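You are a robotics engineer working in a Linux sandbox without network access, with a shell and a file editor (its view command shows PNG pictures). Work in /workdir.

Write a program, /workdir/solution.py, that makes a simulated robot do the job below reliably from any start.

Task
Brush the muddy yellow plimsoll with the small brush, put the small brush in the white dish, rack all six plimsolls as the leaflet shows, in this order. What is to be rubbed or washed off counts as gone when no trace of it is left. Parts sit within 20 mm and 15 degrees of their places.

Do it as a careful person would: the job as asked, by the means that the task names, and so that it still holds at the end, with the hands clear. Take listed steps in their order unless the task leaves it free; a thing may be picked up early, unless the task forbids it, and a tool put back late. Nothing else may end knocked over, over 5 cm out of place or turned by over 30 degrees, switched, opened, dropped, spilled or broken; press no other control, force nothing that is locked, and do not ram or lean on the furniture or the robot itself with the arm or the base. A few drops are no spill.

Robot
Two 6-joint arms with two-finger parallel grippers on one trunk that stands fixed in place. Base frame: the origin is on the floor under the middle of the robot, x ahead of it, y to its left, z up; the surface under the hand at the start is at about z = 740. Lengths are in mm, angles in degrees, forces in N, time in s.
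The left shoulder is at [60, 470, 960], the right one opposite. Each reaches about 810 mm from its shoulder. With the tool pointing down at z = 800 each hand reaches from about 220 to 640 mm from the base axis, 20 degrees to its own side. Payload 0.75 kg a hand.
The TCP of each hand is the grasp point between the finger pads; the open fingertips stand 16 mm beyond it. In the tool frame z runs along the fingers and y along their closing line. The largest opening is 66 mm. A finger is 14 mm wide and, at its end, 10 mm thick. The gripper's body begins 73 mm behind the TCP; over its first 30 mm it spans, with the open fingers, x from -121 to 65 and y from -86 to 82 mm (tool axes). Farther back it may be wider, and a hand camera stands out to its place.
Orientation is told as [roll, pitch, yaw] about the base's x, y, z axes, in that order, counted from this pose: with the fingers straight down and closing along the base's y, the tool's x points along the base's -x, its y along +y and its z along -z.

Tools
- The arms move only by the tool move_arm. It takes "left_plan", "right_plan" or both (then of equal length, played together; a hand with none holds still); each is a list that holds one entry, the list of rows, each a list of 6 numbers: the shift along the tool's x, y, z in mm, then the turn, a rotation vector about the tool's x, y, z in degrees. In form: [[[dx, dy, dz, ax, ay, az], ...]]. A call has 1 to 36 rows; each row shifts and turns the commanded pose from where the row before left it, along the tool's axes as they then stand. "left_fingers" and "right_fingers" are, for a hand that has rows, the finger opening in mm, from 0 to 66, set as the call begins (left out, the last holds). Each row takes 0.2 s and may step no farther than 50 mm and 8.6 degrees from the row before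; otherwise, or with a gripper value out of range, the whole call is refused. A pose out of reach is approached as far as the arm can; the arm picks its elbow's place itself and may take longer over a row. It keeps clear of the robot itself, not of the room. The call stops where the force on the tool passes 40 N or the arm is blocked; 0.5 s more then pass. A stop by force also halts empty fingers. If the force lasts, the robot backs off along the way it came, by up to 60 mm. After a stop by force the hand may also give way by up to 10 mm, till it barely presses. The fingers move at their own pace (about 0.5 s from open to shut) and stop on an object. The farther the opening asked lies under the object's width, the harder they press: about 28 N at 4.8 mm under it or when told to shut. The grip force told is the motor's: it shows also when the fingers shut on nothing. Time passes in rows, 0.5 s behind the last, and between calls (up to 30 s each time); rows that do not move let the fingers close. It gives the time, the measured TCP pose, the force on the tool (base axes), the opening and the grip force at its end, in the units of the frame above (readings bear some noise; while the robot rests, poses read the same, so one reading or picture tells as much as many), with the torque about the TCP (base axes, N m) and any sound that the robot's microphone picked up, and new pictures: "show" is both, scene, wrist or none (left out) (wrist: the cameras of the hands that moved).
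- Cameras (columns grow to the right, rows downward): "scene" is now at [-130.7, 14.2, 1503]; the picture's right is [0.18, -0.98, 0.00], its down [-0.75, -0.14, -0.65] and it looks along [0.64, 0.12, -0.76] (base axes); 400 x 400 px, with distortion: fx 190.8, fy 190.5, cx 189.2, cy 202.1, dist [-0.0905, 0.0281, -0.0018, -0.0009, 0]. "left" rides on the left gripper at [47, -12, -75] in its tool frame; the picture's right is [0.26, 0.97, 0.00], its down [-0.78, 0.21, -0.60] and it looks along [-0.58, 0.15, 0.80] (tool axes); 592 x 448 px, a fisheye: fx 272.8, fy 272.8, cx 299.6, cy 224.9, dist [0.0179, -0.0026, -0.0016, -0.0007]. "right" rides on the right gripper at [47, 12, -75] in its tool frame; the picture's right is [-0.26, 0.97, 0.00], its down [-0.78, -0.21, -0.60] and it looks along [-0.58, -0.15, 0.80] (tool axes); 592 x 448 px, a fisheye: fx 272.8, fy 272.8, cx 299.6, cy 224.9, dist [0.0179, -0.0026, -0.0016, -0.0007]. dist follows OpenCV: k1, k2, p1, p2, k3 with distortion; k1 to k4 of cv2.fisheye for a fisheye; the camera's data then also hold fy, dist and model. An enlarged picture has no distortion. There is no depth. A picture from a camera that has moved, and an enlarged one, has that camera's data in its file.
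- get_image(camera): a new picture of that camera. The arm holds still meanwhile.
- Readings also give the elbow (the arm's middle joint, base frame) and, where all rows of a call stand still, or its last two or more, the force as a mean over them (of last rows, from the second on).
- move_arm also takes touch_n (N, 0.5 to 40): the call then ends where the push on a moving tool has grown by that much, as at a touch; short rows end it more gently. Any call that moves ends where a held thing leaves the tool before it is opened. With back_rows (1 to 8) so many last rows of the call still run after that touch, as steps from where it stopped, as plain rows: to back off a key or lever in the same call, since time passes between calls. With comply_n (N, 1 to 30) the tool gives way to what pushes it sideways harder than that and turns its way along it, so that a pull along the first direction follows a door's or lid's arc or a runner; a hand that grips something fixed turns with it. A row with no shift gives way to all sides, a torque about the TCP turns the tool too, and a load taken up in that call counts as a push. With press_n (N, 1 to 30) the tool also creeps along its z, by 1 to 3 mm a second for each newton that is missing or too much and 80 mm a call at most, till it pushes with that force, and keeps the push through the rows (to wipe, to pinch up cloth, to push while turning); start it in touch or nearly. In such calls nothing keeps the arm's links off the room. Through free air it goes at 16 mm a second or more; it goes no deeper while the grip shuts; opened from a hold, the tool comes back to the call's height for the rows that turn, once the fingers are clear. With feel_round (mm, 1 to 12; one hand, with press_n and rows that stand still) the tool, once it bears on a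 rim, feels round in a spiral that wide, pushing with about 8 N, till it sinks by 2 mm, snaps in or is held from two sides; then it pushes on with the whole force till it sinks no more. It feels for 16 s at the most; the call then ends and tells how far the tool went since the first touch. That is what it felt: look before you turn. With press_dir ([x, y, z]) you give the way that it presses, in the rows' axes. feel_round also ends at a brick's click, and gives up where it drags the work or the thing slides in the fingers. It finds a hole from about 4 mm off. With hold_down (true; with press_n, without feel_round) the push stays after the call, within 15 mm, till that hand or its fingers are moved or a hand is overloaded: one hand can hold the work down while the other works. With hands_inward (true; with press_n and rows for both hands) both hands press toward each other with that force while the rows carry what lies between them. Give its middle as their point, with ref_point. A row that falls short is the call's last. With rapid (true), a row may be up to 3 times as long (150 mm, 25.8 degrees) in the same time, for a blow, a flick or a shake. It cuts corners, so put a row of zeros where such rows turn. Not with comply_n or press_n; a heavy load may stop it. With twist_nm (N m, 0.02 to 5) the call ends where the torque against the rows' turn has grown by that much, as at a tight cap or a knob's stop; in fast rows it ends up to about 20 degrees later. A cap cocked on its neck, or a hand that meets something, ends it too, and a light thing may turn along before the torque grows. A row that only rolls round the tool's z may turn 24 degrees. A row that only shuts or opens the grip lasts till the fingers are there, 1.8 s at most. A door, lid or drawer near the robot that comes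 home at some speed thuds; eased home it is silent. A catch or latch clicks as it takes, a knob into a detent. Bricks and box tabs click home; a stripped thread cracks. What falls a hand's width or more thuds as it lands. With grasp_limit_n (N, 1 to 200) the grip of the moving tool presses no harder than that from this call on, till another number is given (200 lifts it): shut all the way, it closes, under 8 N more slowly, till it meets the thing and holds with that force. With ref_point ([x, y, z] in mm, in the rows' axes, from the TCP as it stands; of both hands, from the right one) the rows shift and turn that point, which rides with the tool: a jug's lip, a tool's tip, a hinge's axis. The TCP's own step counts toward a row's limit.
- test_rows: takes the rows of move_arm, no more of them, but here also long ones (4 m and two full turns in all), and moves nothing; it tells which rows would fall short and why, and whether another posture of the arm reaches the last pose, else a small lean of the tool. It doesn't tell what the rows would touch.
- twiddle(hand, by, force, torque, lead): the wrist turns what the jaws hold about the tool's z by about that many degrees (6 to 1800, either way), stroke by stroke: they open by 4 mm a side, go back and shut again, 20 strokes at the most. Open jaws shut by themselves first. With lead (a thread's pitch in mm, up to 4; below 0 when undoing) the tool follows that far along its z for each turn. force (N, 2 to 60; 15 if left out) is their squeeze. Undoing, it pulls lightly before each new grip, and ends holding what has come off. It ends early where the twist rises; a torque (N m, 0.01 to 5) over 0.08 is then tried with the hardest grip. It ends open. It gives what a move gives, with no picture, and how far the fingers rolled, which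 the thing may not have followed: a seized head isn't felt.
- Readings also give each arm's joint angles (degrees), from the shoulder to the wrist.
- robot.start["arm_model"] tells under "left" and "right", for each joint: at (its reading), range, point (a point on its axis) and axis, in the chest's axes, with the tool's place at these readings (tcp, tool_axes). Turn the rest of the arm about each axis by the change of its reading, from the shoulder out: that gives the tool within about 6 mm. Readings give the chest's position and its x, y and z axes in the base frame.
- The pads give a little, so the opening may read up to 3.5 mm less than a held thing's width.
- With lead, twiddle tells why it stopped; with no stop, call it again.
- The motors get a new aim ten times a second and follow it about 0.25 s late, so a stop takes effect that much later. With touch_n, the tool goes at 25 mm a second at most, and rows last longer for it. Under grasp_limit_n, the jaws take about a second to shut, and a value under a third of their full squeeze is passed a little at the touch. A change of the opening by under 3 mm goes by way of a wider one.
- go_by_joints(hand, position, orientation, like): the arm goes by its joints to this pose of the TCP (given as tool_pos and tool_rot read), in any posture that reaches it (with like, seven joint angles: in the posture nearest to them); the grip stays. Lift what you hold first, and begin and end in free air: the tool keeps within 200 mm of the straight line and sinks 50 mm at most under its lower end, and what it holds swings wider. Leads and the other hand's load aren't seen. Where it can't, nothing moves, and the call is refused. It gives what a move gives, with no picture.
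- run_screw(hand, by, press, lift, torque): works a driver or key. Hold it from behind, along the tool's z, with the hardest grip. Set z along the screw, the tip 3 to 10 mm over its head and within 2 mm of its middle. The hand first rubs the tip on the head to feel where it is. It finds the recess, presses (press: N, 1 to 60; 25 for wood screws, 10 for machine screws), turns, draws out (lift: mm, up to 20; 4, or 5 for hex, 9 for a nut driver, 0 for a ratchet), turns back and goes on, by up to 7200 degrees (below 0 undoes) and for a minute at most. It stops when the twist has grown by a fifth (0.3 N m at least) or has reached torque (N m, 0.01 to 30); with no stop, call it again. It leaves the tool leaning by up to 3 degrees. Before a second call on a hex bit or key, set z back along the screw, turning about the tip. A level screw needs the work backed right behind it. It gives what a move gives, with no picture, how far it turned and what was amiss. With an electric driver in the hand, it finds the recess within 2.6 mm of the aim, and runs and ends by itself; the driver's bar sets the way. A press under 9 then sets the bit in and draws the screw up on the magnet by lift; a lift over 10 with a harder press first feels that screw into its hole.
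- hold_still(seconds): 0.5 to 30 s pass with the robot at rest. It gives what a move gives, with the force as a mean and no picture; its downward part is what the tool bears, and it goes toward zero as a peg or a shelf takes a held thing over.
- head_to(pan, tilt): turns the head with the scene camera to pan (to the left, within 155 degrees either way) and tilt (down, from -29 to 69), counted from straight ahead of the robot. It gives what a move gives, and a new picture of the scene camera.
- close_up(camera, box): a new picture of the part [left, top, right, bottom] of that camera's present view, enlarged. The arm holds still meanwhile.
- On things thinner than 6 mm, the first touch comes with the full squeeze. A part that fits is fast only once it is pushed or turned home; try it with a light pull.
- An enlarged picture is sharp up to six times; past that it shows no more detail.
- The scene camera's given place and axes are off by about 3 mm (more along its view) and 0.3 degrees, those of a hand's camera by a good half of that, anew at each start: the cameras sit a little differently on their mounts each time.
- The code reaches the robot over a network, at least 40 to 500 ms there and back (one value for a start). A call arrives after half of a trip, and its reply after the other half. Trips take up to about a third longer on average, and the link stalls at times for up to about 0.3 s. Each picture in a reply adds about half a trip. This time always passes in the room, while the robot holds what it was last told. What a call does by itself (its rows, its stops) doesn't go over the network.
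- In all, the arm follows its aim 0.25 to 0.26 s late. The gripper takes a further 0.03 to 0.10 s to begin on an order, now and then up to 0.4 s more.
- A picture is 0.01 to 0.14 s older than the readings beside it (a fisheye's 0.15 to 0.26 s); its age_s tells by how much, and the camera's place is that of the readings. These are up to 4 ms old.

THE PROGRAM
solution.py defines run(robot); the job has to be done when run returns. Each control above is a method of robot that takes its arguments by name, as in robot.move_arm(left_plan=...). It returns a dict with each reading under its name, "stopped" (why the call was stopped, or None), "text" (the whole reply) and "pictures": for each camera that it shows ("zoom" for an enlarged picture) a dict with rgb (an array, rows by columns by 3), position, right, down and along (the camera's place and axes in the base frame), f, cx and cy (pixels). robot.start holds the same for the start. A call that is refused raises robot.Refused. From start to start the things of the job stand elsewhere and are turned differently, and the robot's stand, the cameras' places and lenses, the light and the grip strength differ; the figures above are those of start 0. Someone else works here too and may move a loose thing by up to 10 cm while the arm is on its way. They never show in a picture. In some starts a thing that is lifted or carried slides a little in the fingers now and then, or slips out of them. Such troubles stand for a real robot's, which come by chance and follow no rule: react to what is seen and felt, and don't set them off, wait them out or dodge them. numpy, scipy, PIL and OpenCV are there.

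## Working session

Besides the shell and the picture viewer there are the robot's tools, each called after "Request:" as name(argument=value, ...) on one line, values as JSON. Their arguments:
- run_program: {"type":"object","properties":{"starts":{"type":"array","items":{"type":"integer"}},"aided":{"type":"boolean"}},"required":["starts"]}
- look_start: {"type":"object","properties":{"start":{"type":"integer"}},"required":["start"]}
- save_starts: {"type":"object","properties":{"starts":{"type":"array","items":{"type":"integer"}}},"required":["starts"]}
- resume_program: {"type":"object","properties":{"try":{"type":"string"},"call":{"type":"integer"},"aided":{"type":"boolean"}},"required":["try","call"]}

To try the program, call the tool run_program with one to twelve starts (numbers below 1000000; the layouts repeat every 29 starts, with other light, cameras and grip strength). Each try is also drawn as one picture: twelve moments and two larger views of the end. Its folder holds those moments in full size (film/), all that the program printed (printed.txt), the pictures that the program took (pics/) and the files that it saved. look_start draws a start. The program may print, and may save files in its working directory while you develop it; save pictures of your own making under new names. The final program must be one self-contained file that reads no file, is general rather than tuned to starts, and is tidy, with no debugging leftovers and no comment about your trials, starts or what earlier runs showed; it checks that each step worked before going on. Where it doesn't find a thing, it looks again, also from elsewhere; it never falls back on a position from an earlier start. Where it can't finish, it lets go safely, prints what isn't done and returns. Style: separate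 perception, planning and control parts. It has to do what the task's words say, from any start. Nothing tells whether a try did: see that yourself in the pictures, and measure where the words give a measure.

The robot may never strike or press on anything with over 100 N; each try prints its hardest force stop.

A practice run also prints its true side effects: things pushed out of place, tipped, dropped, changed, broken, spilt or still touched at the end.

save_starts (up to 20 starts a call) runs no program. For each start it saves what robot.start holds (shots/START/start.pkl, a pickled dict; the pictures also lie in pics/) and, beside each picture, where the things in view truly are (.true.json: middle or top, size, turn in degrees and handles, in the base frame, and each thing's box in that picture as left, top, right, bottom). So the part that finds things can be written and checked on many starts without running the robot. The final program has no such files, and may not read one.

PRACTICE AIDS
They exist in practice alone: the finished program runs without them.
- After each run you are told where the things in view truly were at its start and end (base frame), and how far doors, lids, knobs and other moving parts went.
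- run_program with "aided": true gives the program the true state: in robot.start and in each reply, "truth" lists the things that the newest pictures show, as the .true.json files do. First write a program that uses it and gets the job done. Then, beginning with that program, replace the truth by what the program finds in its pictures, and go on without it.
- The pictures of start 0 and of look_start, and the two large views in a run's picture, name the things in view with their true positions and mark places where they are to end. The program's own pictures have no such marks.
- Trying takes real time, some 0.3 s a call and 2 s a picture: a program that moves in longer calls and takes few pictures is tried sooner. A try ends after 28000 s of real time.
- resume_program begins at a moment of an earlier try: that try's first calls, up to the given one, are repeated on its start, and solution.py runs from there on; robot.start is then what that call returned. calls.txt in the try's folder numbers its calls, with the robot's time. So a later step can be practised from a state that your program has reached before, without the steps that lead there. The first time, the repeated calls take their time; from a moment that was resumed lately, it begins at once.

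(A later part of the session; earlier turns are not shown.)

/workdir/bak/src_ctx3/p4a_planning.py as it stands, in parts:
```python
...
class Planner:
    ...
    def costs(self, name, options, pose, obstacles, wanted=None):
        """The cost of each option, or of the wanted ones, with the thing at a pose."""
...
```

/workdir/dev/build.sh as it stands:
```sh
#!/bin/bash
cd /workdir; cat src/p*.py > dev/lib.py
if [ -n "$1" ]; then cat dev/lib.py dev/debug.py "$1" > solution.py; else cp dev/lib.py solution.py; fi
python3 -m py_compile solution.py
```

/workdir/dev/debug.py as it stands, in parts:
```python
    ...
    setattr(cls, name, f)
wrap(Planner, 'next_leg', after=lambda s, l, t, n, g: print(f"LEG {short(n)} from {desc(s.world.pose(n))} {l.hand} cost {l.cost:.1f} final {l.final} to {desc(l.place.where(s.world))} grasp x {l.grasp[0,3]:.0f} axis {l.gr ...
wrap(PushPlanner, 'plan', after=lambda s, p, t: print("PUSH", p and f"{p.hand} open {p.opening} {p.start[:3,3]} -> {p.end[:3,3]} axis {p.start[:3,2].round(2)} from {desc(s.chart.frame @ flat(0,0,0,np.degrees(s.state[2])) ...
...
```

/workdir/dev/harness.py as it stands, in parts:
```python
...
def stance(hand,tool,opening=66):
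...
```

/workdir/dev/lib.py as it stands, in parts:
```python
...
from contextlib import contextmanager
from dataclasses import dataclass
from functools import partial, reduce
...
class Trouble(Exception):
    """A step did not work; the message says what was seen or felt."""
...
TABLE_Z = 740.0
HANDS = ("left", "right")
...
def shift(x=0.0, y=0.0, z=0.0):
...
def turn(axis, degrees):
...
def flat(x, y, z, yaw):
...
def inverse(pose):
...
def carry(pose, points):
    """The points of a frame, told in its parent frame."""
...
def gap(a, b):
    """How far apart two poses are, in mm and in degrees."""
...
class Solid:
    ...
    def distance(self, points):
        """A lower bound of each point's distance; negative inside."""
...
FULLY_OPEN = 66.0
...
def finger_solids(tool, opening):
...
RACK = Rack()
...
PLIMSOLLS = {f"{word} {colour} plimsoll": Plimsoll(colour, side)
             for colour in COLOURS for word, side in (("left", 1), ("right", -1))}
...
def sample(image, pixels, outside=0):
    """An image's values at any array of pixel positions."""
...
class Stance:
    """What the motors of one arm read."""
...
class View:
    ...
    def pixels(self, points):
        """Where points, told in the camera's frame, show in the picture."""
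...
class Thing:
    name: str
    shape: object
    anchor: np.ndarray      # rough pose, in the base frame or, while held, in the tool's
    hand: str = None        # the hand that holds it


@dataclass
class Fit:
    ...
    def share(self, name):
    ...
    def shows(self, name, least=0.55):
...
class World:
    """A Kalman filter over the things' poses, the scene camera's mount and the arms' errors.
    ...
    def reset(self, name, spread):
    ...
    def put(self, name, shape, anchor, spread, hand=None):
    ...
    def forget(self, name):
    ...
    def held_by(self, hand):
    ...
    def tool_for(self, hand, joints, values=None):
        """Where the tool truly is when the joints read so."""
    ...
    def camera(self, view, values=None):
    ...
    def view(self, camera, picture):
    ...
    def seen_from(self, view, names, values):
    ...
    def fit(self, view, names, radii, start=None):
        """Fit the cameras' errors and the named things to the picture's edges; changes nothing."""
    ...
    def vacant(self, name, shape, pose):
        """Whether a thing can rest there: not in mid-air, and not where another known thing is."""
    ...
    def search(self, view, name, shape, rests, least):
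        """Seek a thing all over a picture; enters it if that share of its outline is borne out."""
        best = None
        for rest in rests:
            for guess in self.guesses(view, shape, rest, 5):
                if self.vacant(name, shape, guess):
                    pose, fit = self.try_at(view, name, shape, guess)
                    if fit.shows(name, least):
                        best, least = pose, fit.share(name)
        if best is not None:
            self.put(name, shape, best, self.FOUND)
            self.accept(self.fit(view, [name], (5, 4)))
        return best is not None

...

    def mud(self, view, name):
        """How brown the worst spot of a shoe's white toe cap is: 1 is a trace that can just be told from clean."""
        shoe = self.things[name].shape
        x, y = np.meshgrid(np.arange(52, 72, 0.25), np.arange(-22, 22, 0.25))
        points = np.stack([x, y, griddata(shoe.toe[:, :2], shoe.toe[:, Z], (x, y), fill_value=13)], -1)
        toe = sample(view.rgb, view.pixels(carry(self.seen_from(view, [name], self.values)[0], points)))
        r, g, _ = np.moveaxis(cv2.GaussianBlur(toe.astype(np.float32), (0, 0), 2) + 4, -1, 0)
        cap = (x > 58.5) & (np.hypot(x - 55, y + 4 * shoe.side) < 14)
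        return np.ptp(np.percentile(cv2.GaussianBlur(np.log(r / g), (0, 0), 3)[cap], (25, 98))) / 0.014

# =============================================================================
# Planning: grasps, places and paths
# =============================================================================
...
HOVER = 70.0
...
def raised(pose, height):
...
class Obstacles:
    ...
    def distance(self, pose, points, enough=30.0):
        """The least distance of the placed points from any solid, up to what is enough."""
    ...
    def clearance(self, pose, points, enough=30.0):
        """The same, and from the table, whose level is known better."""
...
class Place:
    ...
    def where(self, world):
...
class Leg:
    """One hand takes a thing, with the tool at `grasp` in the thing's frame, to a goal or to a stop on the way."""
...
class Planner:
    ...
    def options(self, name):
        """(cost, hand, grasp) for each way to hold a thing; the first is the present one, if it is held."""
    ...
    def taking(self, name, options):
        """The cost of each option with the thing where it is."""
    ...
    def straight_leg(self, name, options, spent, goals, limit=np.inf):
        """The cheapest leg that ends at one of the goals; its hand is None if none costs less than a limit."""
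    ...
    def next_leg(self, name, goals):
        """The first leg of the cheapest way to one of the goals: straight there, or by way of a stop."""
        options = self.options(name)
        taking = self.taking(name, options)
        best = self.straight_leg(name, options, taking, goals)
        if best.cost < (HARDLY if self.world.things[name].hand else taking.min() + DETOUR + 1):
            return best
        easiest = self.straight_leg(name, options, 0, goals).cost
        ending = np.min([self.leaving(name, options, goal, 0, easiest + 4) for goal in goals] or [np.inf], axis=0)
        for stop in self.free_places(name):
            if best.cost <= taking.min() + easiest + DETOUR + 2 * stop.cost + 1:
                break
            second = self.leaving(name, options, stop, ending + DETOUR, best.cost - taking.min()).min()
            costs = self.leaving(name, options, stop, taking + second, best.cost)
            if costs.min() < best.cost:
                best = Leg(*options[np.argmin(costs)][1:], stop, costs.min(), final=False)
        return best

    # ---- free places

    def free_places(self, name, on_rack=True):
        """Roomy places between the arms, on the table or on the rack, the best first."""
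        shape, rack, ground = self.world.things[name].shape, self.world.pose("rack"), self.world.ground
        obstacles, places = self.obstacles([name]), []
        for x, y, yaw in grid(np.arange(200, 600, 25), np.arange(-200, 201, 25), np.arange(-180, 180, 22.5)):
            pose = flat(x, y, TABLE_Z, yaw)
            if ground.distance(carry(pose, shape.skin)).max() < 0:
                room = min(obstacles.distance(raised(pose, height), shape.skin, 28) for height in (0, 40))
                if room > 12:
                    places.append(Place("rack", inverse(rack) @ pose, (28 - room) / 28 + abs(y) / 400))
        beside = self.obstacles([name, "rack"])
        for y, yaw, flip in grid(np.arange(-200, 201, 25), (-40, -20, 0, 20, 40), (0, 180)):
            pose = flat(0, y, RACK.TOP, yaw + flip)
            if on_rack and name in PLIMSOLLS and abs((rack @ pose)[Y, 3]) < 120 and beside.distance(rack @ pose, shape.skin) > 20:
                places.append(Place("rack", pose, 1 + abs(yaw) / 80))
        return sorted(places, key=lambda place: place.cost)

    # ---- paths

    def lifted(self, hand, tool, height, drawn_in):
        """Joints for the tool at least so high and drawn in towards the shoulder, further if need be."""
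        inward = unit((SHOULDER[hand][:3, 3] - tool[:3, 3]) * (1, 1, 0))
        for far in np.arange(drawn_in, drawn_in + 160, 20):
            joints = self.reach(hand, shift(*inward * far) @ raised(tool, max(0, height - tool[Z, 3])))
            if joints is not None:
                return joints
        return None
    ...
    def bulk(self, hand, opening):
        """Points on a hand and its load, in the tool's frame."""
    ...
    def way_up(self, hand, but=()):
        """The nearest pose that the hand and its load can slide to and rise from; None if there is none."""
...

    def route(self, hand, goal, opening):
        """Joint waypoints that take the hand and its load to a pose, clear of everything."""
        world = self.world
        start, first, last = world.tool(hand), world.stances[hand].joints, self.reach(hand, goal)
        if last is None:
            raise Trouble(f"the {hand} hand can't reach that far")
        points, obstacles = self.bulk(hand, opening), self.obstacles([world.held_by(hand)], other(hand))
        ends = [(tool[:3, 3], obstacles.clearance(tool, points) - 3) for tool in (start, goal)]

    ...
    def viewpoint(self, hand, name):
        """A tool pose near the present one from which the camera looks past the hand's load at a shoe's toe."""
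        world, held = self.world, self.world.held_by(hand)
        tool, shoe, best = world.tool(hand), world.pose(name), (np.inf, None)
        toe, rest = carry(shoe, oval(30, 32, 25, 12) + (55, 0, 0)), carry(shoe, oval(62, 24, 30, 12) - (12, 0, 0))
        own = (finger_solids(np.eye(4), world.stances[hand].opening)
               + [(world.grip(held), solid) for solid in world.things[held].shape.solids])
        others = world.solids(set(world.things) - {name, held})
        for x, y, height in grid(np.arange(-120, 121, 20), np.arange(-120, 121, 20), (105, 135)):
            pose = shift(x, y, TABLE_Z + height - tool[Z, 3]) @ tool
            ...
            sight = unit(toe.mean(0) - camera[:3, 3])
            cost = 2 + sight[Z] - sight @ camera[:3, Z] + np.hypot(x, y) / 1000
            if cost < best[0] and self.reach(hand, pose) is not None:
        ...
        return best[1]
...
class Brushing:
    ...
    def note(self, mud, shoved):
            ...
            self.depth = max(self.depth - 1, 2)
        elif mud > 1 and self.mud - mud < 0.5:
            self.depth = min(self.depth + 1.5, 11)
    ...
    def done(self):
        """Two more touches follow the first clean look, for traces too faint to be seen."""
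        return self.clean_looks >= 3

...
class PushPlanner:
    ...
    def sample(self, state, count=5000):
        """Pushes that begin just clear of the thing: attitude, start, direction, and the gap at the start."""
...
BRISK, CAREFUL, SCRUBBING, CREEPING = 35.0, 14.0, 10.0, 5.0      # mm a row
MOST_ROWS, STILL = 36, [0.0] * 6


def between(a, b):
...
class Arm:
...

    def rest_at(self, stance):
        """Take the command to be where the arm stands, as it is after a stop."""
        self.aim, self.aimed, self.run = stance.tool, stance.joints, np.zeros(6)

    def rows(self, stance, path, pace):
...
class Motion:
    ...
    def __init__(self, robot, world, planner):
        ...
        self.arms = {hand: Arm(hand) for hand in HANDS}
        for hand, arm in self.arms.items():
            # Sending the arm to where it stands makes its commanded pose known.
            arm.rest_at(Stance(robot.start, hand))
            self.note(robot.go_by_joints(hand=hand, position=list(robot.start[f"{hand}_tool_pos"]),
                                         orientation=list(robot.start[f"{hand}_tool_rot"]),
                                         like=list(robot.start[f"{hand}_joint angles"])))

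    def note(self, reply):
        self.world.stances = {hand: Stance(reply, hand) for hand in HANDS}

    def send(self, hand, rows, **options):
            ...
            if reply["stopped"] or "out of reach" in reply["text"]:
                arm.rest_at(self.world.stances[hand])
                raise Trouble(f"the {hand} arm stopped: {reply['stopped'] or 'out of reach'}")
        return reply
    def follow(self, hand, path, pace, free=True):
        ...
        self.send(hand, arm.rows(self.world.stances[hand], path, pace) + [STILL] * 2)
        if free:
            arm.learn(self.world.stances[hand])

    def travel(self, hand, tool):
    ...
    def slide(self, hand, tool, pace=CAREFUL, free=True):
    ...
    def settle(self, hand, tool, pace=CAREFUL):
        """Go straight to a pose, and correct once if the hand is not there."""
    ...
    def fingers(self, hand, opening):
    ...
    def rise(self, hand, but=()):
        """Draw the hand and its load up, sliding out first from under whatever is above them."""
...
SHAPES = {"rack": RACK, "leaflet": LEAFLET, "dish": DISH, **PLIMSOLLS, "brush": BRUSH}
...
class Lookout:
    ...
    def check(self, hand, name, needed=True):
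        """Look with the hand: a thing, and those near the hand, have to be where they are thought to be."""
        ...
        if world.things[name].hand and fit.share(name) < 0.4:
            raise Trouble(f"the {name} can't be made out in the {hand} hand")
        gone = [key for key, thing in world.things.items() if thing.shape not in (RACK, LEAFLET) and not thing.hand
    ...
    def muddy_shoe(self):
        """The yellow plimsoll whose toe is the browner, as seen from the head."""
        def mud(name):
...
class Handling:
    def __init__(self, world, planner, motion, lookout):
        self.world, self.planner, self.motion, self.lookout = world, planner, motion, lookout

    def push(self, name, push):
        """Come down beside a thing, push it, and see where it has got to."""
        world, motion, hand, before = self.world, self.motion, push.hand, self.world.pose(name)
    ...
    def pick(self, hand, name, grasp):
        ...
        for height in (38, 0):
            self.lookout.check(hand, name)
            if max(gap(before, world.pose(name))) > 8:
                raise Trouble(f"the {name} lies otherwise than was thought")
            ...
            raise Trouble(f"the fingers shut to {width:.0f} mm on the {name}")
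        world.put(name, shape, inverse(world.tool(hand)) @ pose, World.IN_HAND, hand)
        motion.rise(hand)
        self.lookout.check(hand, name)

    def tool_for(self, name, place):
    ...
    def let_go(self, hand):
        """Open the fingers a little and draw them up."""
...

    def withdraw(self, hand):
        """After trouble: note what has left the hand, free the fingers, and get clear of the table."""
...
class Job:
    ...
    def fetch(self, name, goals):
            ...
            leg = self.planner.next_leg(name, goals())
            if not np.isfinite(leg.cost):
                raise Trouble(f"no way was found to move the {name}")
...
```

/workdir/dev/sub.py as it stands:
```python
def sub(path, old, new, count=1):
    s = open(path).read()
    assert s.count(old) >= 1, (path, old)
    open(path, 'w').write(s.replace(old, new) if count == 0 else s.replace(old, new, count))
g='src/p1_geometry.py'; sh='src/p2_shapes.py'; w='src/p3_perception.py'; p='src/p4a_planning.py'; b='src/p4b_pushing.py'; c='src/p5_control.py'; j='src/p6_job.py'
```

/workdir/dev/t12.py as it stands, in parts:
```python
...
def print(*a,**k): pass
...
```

View /workdir/dev/m.png

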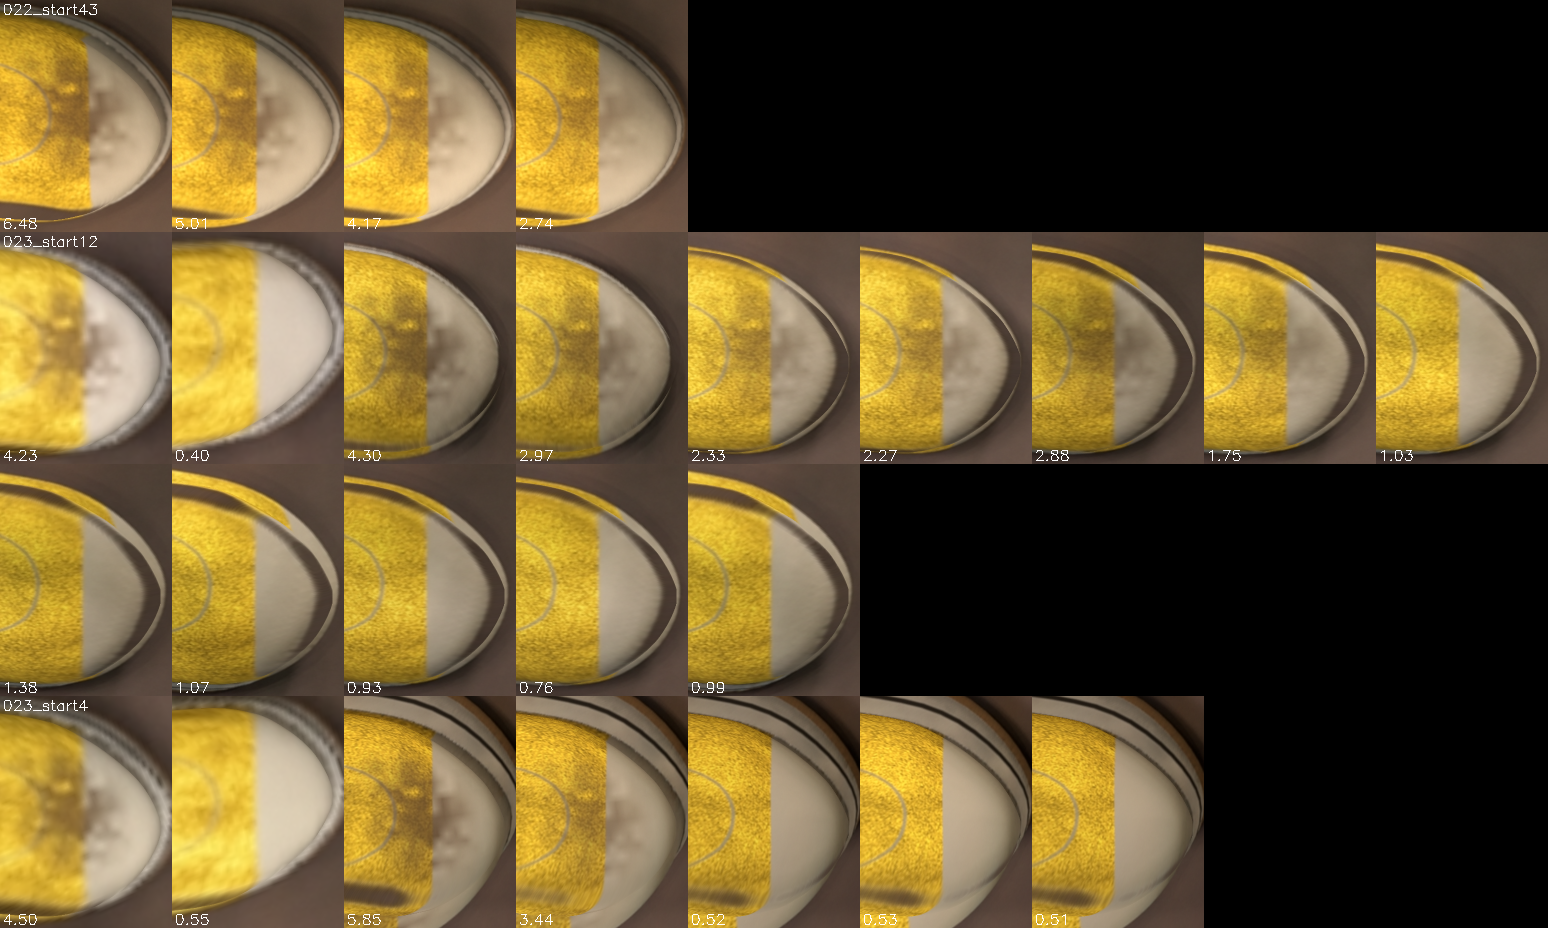

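```bash
cd /workdir; cp -r src bak/src_ctx5; cat > /tmp/e.py <<'EOF'
exec(open('dev/sub.py').read())
# 1 mud
s=open(w).read(); i=s.index('    def mud(self, view, name):')
open(w,'w').write(s[:i]+'''    def mud(self, view, name):
        """How blotchy a shoe's white toe cap is, beyond smooth shading: 1 can just be told from clean."""
        shoe = self.things[name].shape
        x, y = np.meshgrid(np.arange(52, 72, 0.25), np.arange(-22, 22, 0.25))
        points = np.stack([x, y, griddata(shoe.toe[:, :2], shoe.toe[:, Z], (x, y), fill_value=13)], -1)
        toe = sample(view.rgb[..., 1], view.pixels(carry(self.seen_from(view, [name], self.values)[0], points)))
        cap = (x > 58) & (np.hypot(x - 54, y + 3 * shoe.side) < 13)
        light, x, y = np.log(cv2.GaussianBlur(toe.astype(np.float32), (0, 0), 2.5) + 4)[cap], x[cap] - 60, y[cap]
        shading = np.c_[np.ones_like(x), x, y, x * x, x * y, y * y]
        return np.std(light - shading @ np.linalg.lstsq(shading, light, rcond=None)[0]) / 0.022

''')
sub(p,"self.mud - mud < 0.5:","self.mud - mud < 0.3:")
sub(p,'''        """Two more touches follow the first clean look, for traces too faint to be seen."""
        return self.clean_looks >= 3''','''        """One more touch follows the first clean look, for traces too faint to be seen."""
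        return self.clean_looks >= 2''')
sub(p,"cost = 2 + sight[Z] - sight @ camera[:3, Z]","cost = 2 + sight @ cap - sight @ camera[:3, Z]")
sub(p,"        own = (finger_solids(np.eye(4), world.stances[hand].opening)","        cap = (shoe @ turn(Y, 25))[:3, Z]\n        own = (finger_solids(np.eye(4), world.stances[hand].opening)")
sub(c,"The yellow plimsoll whose toe is the browner, as seen from the head.","The yellow plimsoll whose toe is the dirtier, as seen from the head.")
# 2 resync
sub(c,'''        for hand, arm in self.arms.items():
            # Sending the arm to where it stands makes its commanded pose known.
            arm.rest_at(Stance(robot.start, hand))
            self.note(robot.go_by_joints(hand=hand, position=list(robot.start[f"{hand}_tool_pos"]),
                                         orientation=list(robot.start[f"{hand}_tool_rot"]),
                                         like=list(robot.start[f"{hand}_joint angles"])))

    def note(self, reply):
        self.world.stances = {hand: Stance(reply, hand) for hand in HANDS}
''','''        self.note(robot.start)
        for hand in HANDS:
            self.take_over(hand)

    def note(self, reply):
        self.reading, self.world.stances = reply, {hand: Stance(reply, hand) for hand in HANDS}

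    def take_over(self, hand):
        """Send an arm to where it stands, which makes its commanded pose known."""
        position, orientation, joints = (list(self.reading[f"{hand}_{key}"])
                                         for key in ("tool_pos", "tool_rot", "joint angles"))
        self.arms[hand].rest_at(self.world.stances[hand], stopped=False)
        self.note(self.robot.go_by_joints(hand=hand, position=position, orientation=orientation, like=joints))
''')
sub(c,'''    def rest_at(self, stance):
        """Take the command to be where the arm stands, as it is after a stop."""
        self.aim, self.aimed, self.run = stance.tool, stance.joints, np.zeros(6)
''','''    def rest_at(self, stance, stopped):
        """Take the command to be where the arm stands; after a stop that is only roughly so."""
        self.aim, self.aimed, self.run, self.stopped = stance.tool, stance.joints, np.zeros(6), stopped
''')
sub(c,"arm.rest_at(self.world.stances[hand])\n                raise","arm.rest_at(self.world.stances[hand], stopped=True)\n                raise")
sub(c,"        if free:\n","        if free and not arm.stopped:\n")
# 3 relay on the rack
sub(p,"            if on_rack and name in PLIMSOLLS and abs((rack @ pose)[Y, 3]) < 120 and beside.distance(rack @ pose, shape.skin) > 20:",
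      "            if on_rack and abs((rack @ pose)[Y, 3]) < 120 and beside.distance(rack @ pose, shape.skin) > 20:")
sub(p,"pose = flat(0, y, RACK.TOP, yaw + flip)","pose = flat(2, y, RACK.TOP, yaw + flip)")
sub(p,'''        for stop in self.free_places(name):
            if best.cost <= taking.min() + easiest''','''        stops = self.free_places(name)
        for stop in stops:
            if best.cost <= taking.min() + easiest''')
sub(p,'''                best = Leg(*options[np.argmin(costs)][1:], stop, costs.min(), final=False)
        return best
''','''                best = Leg(*options[np.argmin(costs)][1:], stop, costs.min(), final=False)
        return best if best.hand else replace(self.straight_leg(name, options, taking, stops), final=False)
''')
sub(g,"from dataclasses import dataclass","from dataclasses import dataclass, replace")
# 4 vacant after the fit
sub(w,"                    if fit.shows(name, least):\n                        best, least = pose, fit.share(name)\n        if best is not None:\n            self.put(name, shape, best, self.FOUND)",
      "                    if fit.shows(name, least) and self.vacant(name, shape, pose):\n                        best, least = pose, fit.share(name)\n        if best is not None:\n            self.put(name, shape, best, self.FOUND)")
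EOF
python /tmp/e.py; sed -i 's/to {desc(l.place.where(s.world))} grasp x {l.grasp\[0,3\]:.0f} axis {l.grasp\[:3,2\]} \[{t:.0f}s\]"))/to {desc(l.place.where(s.world))} grasp x {l.grasp[0,3]:.0f} axis {l.grasp[:3,2]} [{t:.0f}s]" if l.hand else "LEG none"))/' dev/debug.py; grep -n "LEG" dev/debug.py | cut -c1-400; grep -n "pick 13" -A0 /dev/null; sed -n '/LEG rbp from (319/,/search 14/p' runs/023_start12/printed.txt | cut -c1-230
```

```text
86:wrap(Planner, 'next_leg', after=lambda s, l, t, n, g: print(f"LEG {short(n)} from {desc(s.world.pose(n))} {l.hand} cost {l.cost:.1f} final {l.final} to {desc(l.place.where(s.world))} grasp x {l.grasp[0,3]:.0f} axis {l.grasp[:3,2]} [{t:.0f}s]" if l.hand else "LEG none"))
LEG rbp from (319,430,-0 y-24 t0) left cost 4.1 final False to (275,-0,0 y-135 t0) grasp x -38 axis [ 0.  0. -1.] [7s]
  #363 t1067 right rows 29 pos [255.0, -567.9, 1083.1] F [4.9, -2.3, 2.6] w 51.4 g 0.1 
     miss [1.2 0.3 1.1] q [-27. -28. 112.  -0.  94. -31.] run [-72.3 -69.7  56.8   0.2  14.2 107.3] lag [ 1.38 -0.13 -0.04 -0.92  0.61  1.82]
  #364 t1070 left rows 14 pos [292.2, 439.0, 837.6] F [1.6, 0.6, 4.2] w 55.2 g 0.1 
     miss [-0.8  1.3  0.9] q [  7.  -5. 144.   1.  40. -16.] run [ 40.3  20.3  34.9   0.7 -54.1  15.9] lag [ 0.47  0.43 -0.17  0.06 -0.6  -0.06]
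  #365 t1071 left rows 1 pos [292.0, 439.0, 837.4] F [0.9, 0.5, 2.7] w 55.2 g 0.0 
  obs 131 left lrp:14/16 rbp:85/85
  #366 t1074 left rows 7 pos [292.1, 436.6, 804.5] F [1.3, 0.4, 3.2] w 55.2 g 0.0 
     miss [-0.   0.3 -0.1] q [  8.   2. 145.   1.  32. -15.] run [ 0.7  6.7  1.9  0.1 -8.9  0.7] lag [ 0.37  0.16  0.03  0.17 -0.73  0.35]
  #367 t1075 left rows 1 pos [292.0, 436.6, 804.4] F [1.0, -0.5, 3.6] w 55.2 g 0.0 
  obs 132 left lrp:21/22 rbp:87/87
  #368 t1078 left rows 7 pos [291.9, 436.9, 766.0] F [1.7, 0.9, 2.8] w 55.2 g 0.0 
     miss [-0.2  0.1 -0.4] q [  8.  11. 147.   2.  21. -15.] run [  0.    8.8   1.1   0.2 -10.2   0.2] lag [ 0.45  0.15 -0.09 -0.23 -0.48  0.64]
  #369 t1080 left rows 4 pos [291.7, 436.9, 765.7] F [-1.1, 0.7, 5.9] w 40.1 g 33.1 
  #370 t1082 left rows 10 pos [291.2, 436.5, 836.0] F [-0.5, -0.3, -8.1] w 31.3 g 33.6 
     miss [-0.2  0.6  0. ] q [  8.  -5. 144.   1.  40. -15.] run [  0.  -15.7  -2.4  -0.3  18.2   0.4] lag [ 0.33 -1.02 -0.83  0.02 -0.23 -0.09]
  #371 t1083 left rows 1 pos [291.4, 436.4, 836.2] F [0.3, 0.8, -7.3] w 31.2 g 33.0 
  obs 133 left rbp:6/54 grip [0. 0. 0. 0. 0. 0.]
NEAR obs133 rbp least 0.62 True (309,432,41 y-23 t12) [1.2s]
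  obs 134 left rbp:60/68 grip [ 1.4 -0.  -2.  -0.4 -1.9  0.2]
  #372 t1091 left rows 23 pos [308.2, 16.9, 862.5] F [-3.3, 5.5, 0.9] w 30.8 g 33.1 
     miss [-0.5 -0.8 -0.7] q [ 57.  36.  75.  12.  66. -82.] run [ 49.3  56.8 -69.3  10.7  -1.1 -67.2] lag [ 0.24 -0.18 -1.03 -0.01 -0.11 -0.11]
  #373 t1092 left rows 1 pos [308.2, 16.8, 862.5] F [-4.0, 5.2, 1.5] w 30.8 g 33.2 
  obs 135 left rack:37/43 leaflet:0/13 dish:21/21 ryp:20/20 lbp:36/41 rbp:13/72 brush:12/12 grip [ 1.4  0.  -1.9 -0.4 -1.9  0.2]
NEAR obs135 rbp least 0.62 False (275,-1,69 y-135 t0) [1.2s]
trouble: the right blue plimsoll can't be made out in the left hand
  #374 t1098 left rows 19 pos [346.4, 344.2, 921.2] F [-5.3, 0.3, -0.8] w 0.1 g 25.6 stopped in row 15 (left hand): the held thing left the tool; the commanded pose is now the measured one
trouble: the left arm stopped: stopped in row 15 (left hand): the held thing left the tool; the commanded pose is now the measured one
the right blue plimsoll has slipped out of the left hand
  #375 t1104 left rows 23 pos [261.6, 593.0, 1087.8] F [2.6, 1.0, -4.3] w 65.9 g 0.1 
     miss [ 2.8 -1.9  3.5] q [-32. -25. 109.   1.  93. -31.] run [-50.8 -24.3  -8.9  -8.9  27.7  89.8] lag [-0.47 -0.49 -0.7  -0.64  0.35 -0.25]
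  obs 136 scene dish:94/94 brush:37/60
  obs 137 scene rack:68/77 lrp:97/97 rrp:100/103 lyp:54/56
  obs 138 scene rack:69/77 lrp:97/97 rrp:100/103 lyp:55/57
  obs 139 scene rack:112/118 lrp:60/60 rrp:100/103 lyp:88/93 ryp:78/78 lbp:44/44
  obs 140 scene rack:112/118 lrp:60/60 rrp:100/103 lyp:87/92 ryp:78/78 lbp:44/44
  obs 141 scene rack:110/110 lyp:52/52 ryp:77/78 lbp:93/93
  obs 142 scene dish:94/94 brush:50/60
  search 13 scene rbp none [1.5s]
  #381 t1115 left rows 14 pos [331.6, 306.8, 967.6] F [0.5, 0.9, 4.5] w 65.9 g 0.1 
     miss [ 4.7 -4.1  4.2] q [ 31.  -6. 115.   1.  69.   2.] run [ 62.3  18.1   7.5   0.2 -24.1  32.4] lag [-0.13 -0.37  1.27  0.36 -0.59 -0.68]
  #382 t1116 left rows 1 pos [331.5, 306.9, 967.4] F [0.0, 0.9, 2.5] w 65.9 g 0.0 
  obs 143 left rack:33/39 leaflet:13/19 lrp:95/97 rrp:71/77 lyp:33/33
  search 14 left rbp none [1.7s]
```

```bash
cd /workdir; cat > /tmp/e.py <<'EOF'
exec(open('dev/sub.py').read())
sub(w,"    hand: str = None        # the hand that holds it\n","    hand: str = None        # the hand that holds it\n    loose: bool = False     # it has slid or swung so far that it may fall\n")
sub(p,'''    def free_places(self, name, on_rack=True):
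        """Roomy places between the arms, on the table or on the rack, the best first."""''',
'''    def free_places(self, name, on_rack=True, middle=0):
        """Roomy places on the table or on the rack, between the arms or about some other y; the best first."""''')
sub(p,"pose = flat(x, y, TABLE_Z, yaw)\n","pose = flat(x, middle + y, TABLE_Z, yaw)\n")
sub(p,'''        return sorted(places, key=lambda place: place.cost)

''','''        return sorted(places, key=lambda place: place.cost)

    def place_nearby(self, name):
        """A free place for a held thing that its hand gets to with little ado; None if there is none."""
        pose, options = self.world.pose(name), self.options(name)[:1]
        places = self.free_places(name, on_rack=not self.world.things[name].loose, middle=pose[Y, 3])
        ways = [np.dot(gap(pose, place.where(self.world)), (1 / 100, 1 / 60)) for place in places]
        places = [replace(place, cost=place.cost + way) for place, way in zip(places, ways)]
        return self.straight_leg(name, options, 0, places).place

''')
sub(p,'''    def route(self, hand, goal, opening):''','''    def headroom(self, hand):
        """How far a loaded hand can go straight down before it or its load meets something."""
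        tool, points = self.world.tool(hand), self.bulk(hand, self.world.stances[hand].opening)
        obstacles, to_table = self.obstacles([self.world.held_by(hand)]), carry(tool, points)[:, Z].min() - TABLE_Z
        return next((depth for depth in np.arange(0, to_table, 2)
                     if obstacles.distance(raised(tool, -depth), points) < -2), to_table)

    def route(self, hand, goal, opening):''')
sub(c,'''            raise Trouble(f"the {name} can't be made out in the {hand} hand")''',
'''            world.things[name].loose = True
            raise Trouble(f"the {name} can't be made out in the {hand} hand")''')
sub(c,'''        self.world, self.planner, self.motion, self.lookout = world, planner, motion, lookout

''','''        self.world, self.planner, self.motion, self.lookout = world, planner, motion, lookout
        self.grips, self.widths = {}, {}    # per hand, as the fingers shut

''')
sub(c,'''        world.put(name, shape, inverse(world.tool(hand)) @ pose, World.IN_HAND, hand)
        motion.rise(hand)
        self.lookout.check(hand, name)
''','''        self.grips[hand], self.widths[hand] = inverse(world.tool(hand)) @ pose, width
        world.put(name, shape, self.grips[hand], World.IN_HAND, hand)
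        motion.rise(hand)
        self.check_hold(hand, name, 3)

    def check_hold(self, hand, name, play):
        """Look at a held thing; the fingers must not have shut by more than some play since they took it."""
        if self.world.stances[hand].opening < self.widths[hand] - play:
            self.world.things[name].loose = True
            raise Trouble(f"the {name} has slid in the {hand} hand")
        self.lookout.check(hand, name)
''')
sub(c,'''            self.lookout.check(hand, name)
            self.motion.settle(hand, raised(self.tool_for(name, place), height))''','''            self.check_hold(hand, name, 6)
            self.motion.settle(hand, raised(self.tool_for(name, place), height))''')
s=open(c).read(); i=s.index('    def withdraw(self, hand):')
open(c,'w').write(s[:i]+'''    def set_down(self, hand):
        """Lower what the hand holds till it lands, and let go; a thing that has swung levels itself."""
        name = self.world.held_by(hand)
        self.motion.slide(hand, raised(self.world.tool(hand), -self.planner.headroom(hand)), SCRUBBING, free=False)
        self.let_go(hand)
        self.world.forget(name)

    def rescue(self, hand, name):
        """Get a thing that may fall onto the table, by the shortest way and without relying on pictures."""
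        world = self.world
        world.things[name] = Thing(name, SHAPES[name], self.grips[hand] @ shift(z=-SUNK), hand, loose=True)
        world.reset(name, World.IN_HAND)
        if world.pose(name)[Z, 3] - self.planner.headroom(hand) > TABLE_Z + 10:
            place = self.planner.place_nearby(name)
            if place:
                self.motion.travel(hand, raised(self.tool_for(name, place), HOVER))
        self.set_down(hand)

    def set_aside(self, hand):
        """Put what the hand holds down in a free place nearby."""
        name = self.world.held_by(hand)
        place = self.planner.place_nearby(name) if name else None
        if place:
            self.place(hand, name, place)
        elif name:
            self.set_down(hand)

    def withdraw(self, hand):
        """After trouble: see to what the hand has lost or is losing, free the fingers, and get clear."""
        world, motion, name = self.world, self.motion, self.world.held_by(hand)
        if name and world.stances[hand].opening < 15:
            print(f"the {name} has slipped out of the {hand} hand")
            world.forget(name)
        elif name and world.things[name].loose:
            self.rescue(hand, name)
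        elif name and self.planner.way_up(hand) is None:
            self.set_down(hand)
        name, opening = world.held_by(hand), world.stances[hand].opening
        if not name and motion.arms[hand].opening < opening - 3:
            motion.fingers(hand, min(FULLY_OPEN, opening + 12))
        if self.planner.obstacles([name]).clearance(world.tool(hand), self.planner.bulk(hand, opening), 40) < 35:
            motion.rise(hand)
        if motion.arms[hand].stopped:
            motion.take_over(hand)
''')
sub(c,"MOST_ROWS, STILL = 36, [0.0] * 6\n","MOST_ROWS, STILL = 36, [0.0] * 6\nSUNK = 10.0     # how far a thing that has slid is taken to hang below its first hold\n")
sub(j,"if not np.isfinite(leg.cost):","if leg.hand is None:")
EOF
python /tmp/e.py; ./dev/build.sh dev/e0.py; export OMP_NUM_THREADS=1; (timeout 560 python dev/t10.py 3 8 5y) 2>&1 | tail -30
```

```text
3 0 taking inf
  times 6.323596477508545 12.601982593536377 132
3 1 taking inf
  times 5.828106880187988 3.002720355987549 132
3 2 taking inf
  times 5.517286539077759 5.800394058227539 132
3 3 taking inf
  times 5.380708456039429 11.830372095108032 132
3 4 taking inf
  times 4.4972755908966064 24.854618787765503 132
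3 5 taking inf
  times 8.824824094772339 18.913130044937134 132
8 0 taking inf
  times 11.714945554733276 1.8628427982330322 132
8 1 taking inf
  times 10.009775876998901 1.3309369087219238 132
5 0 taking inf
  times 6.201746225357056 20.20997929573059 132
5 1 taking inf
  times 5.893743991851807 15.19737982749939 132
5 2 taking inf
  times 7.088421821594238 12.369081020355225 132
5 3 taking inf
  times 3.0144102573394775 10.078313112258911 132
5 4 taking inf
  times 3.356682300567627 11.690211534500122 132
5 5 taking inf
  times 3.373542547225952 13.005438804626465 132
```

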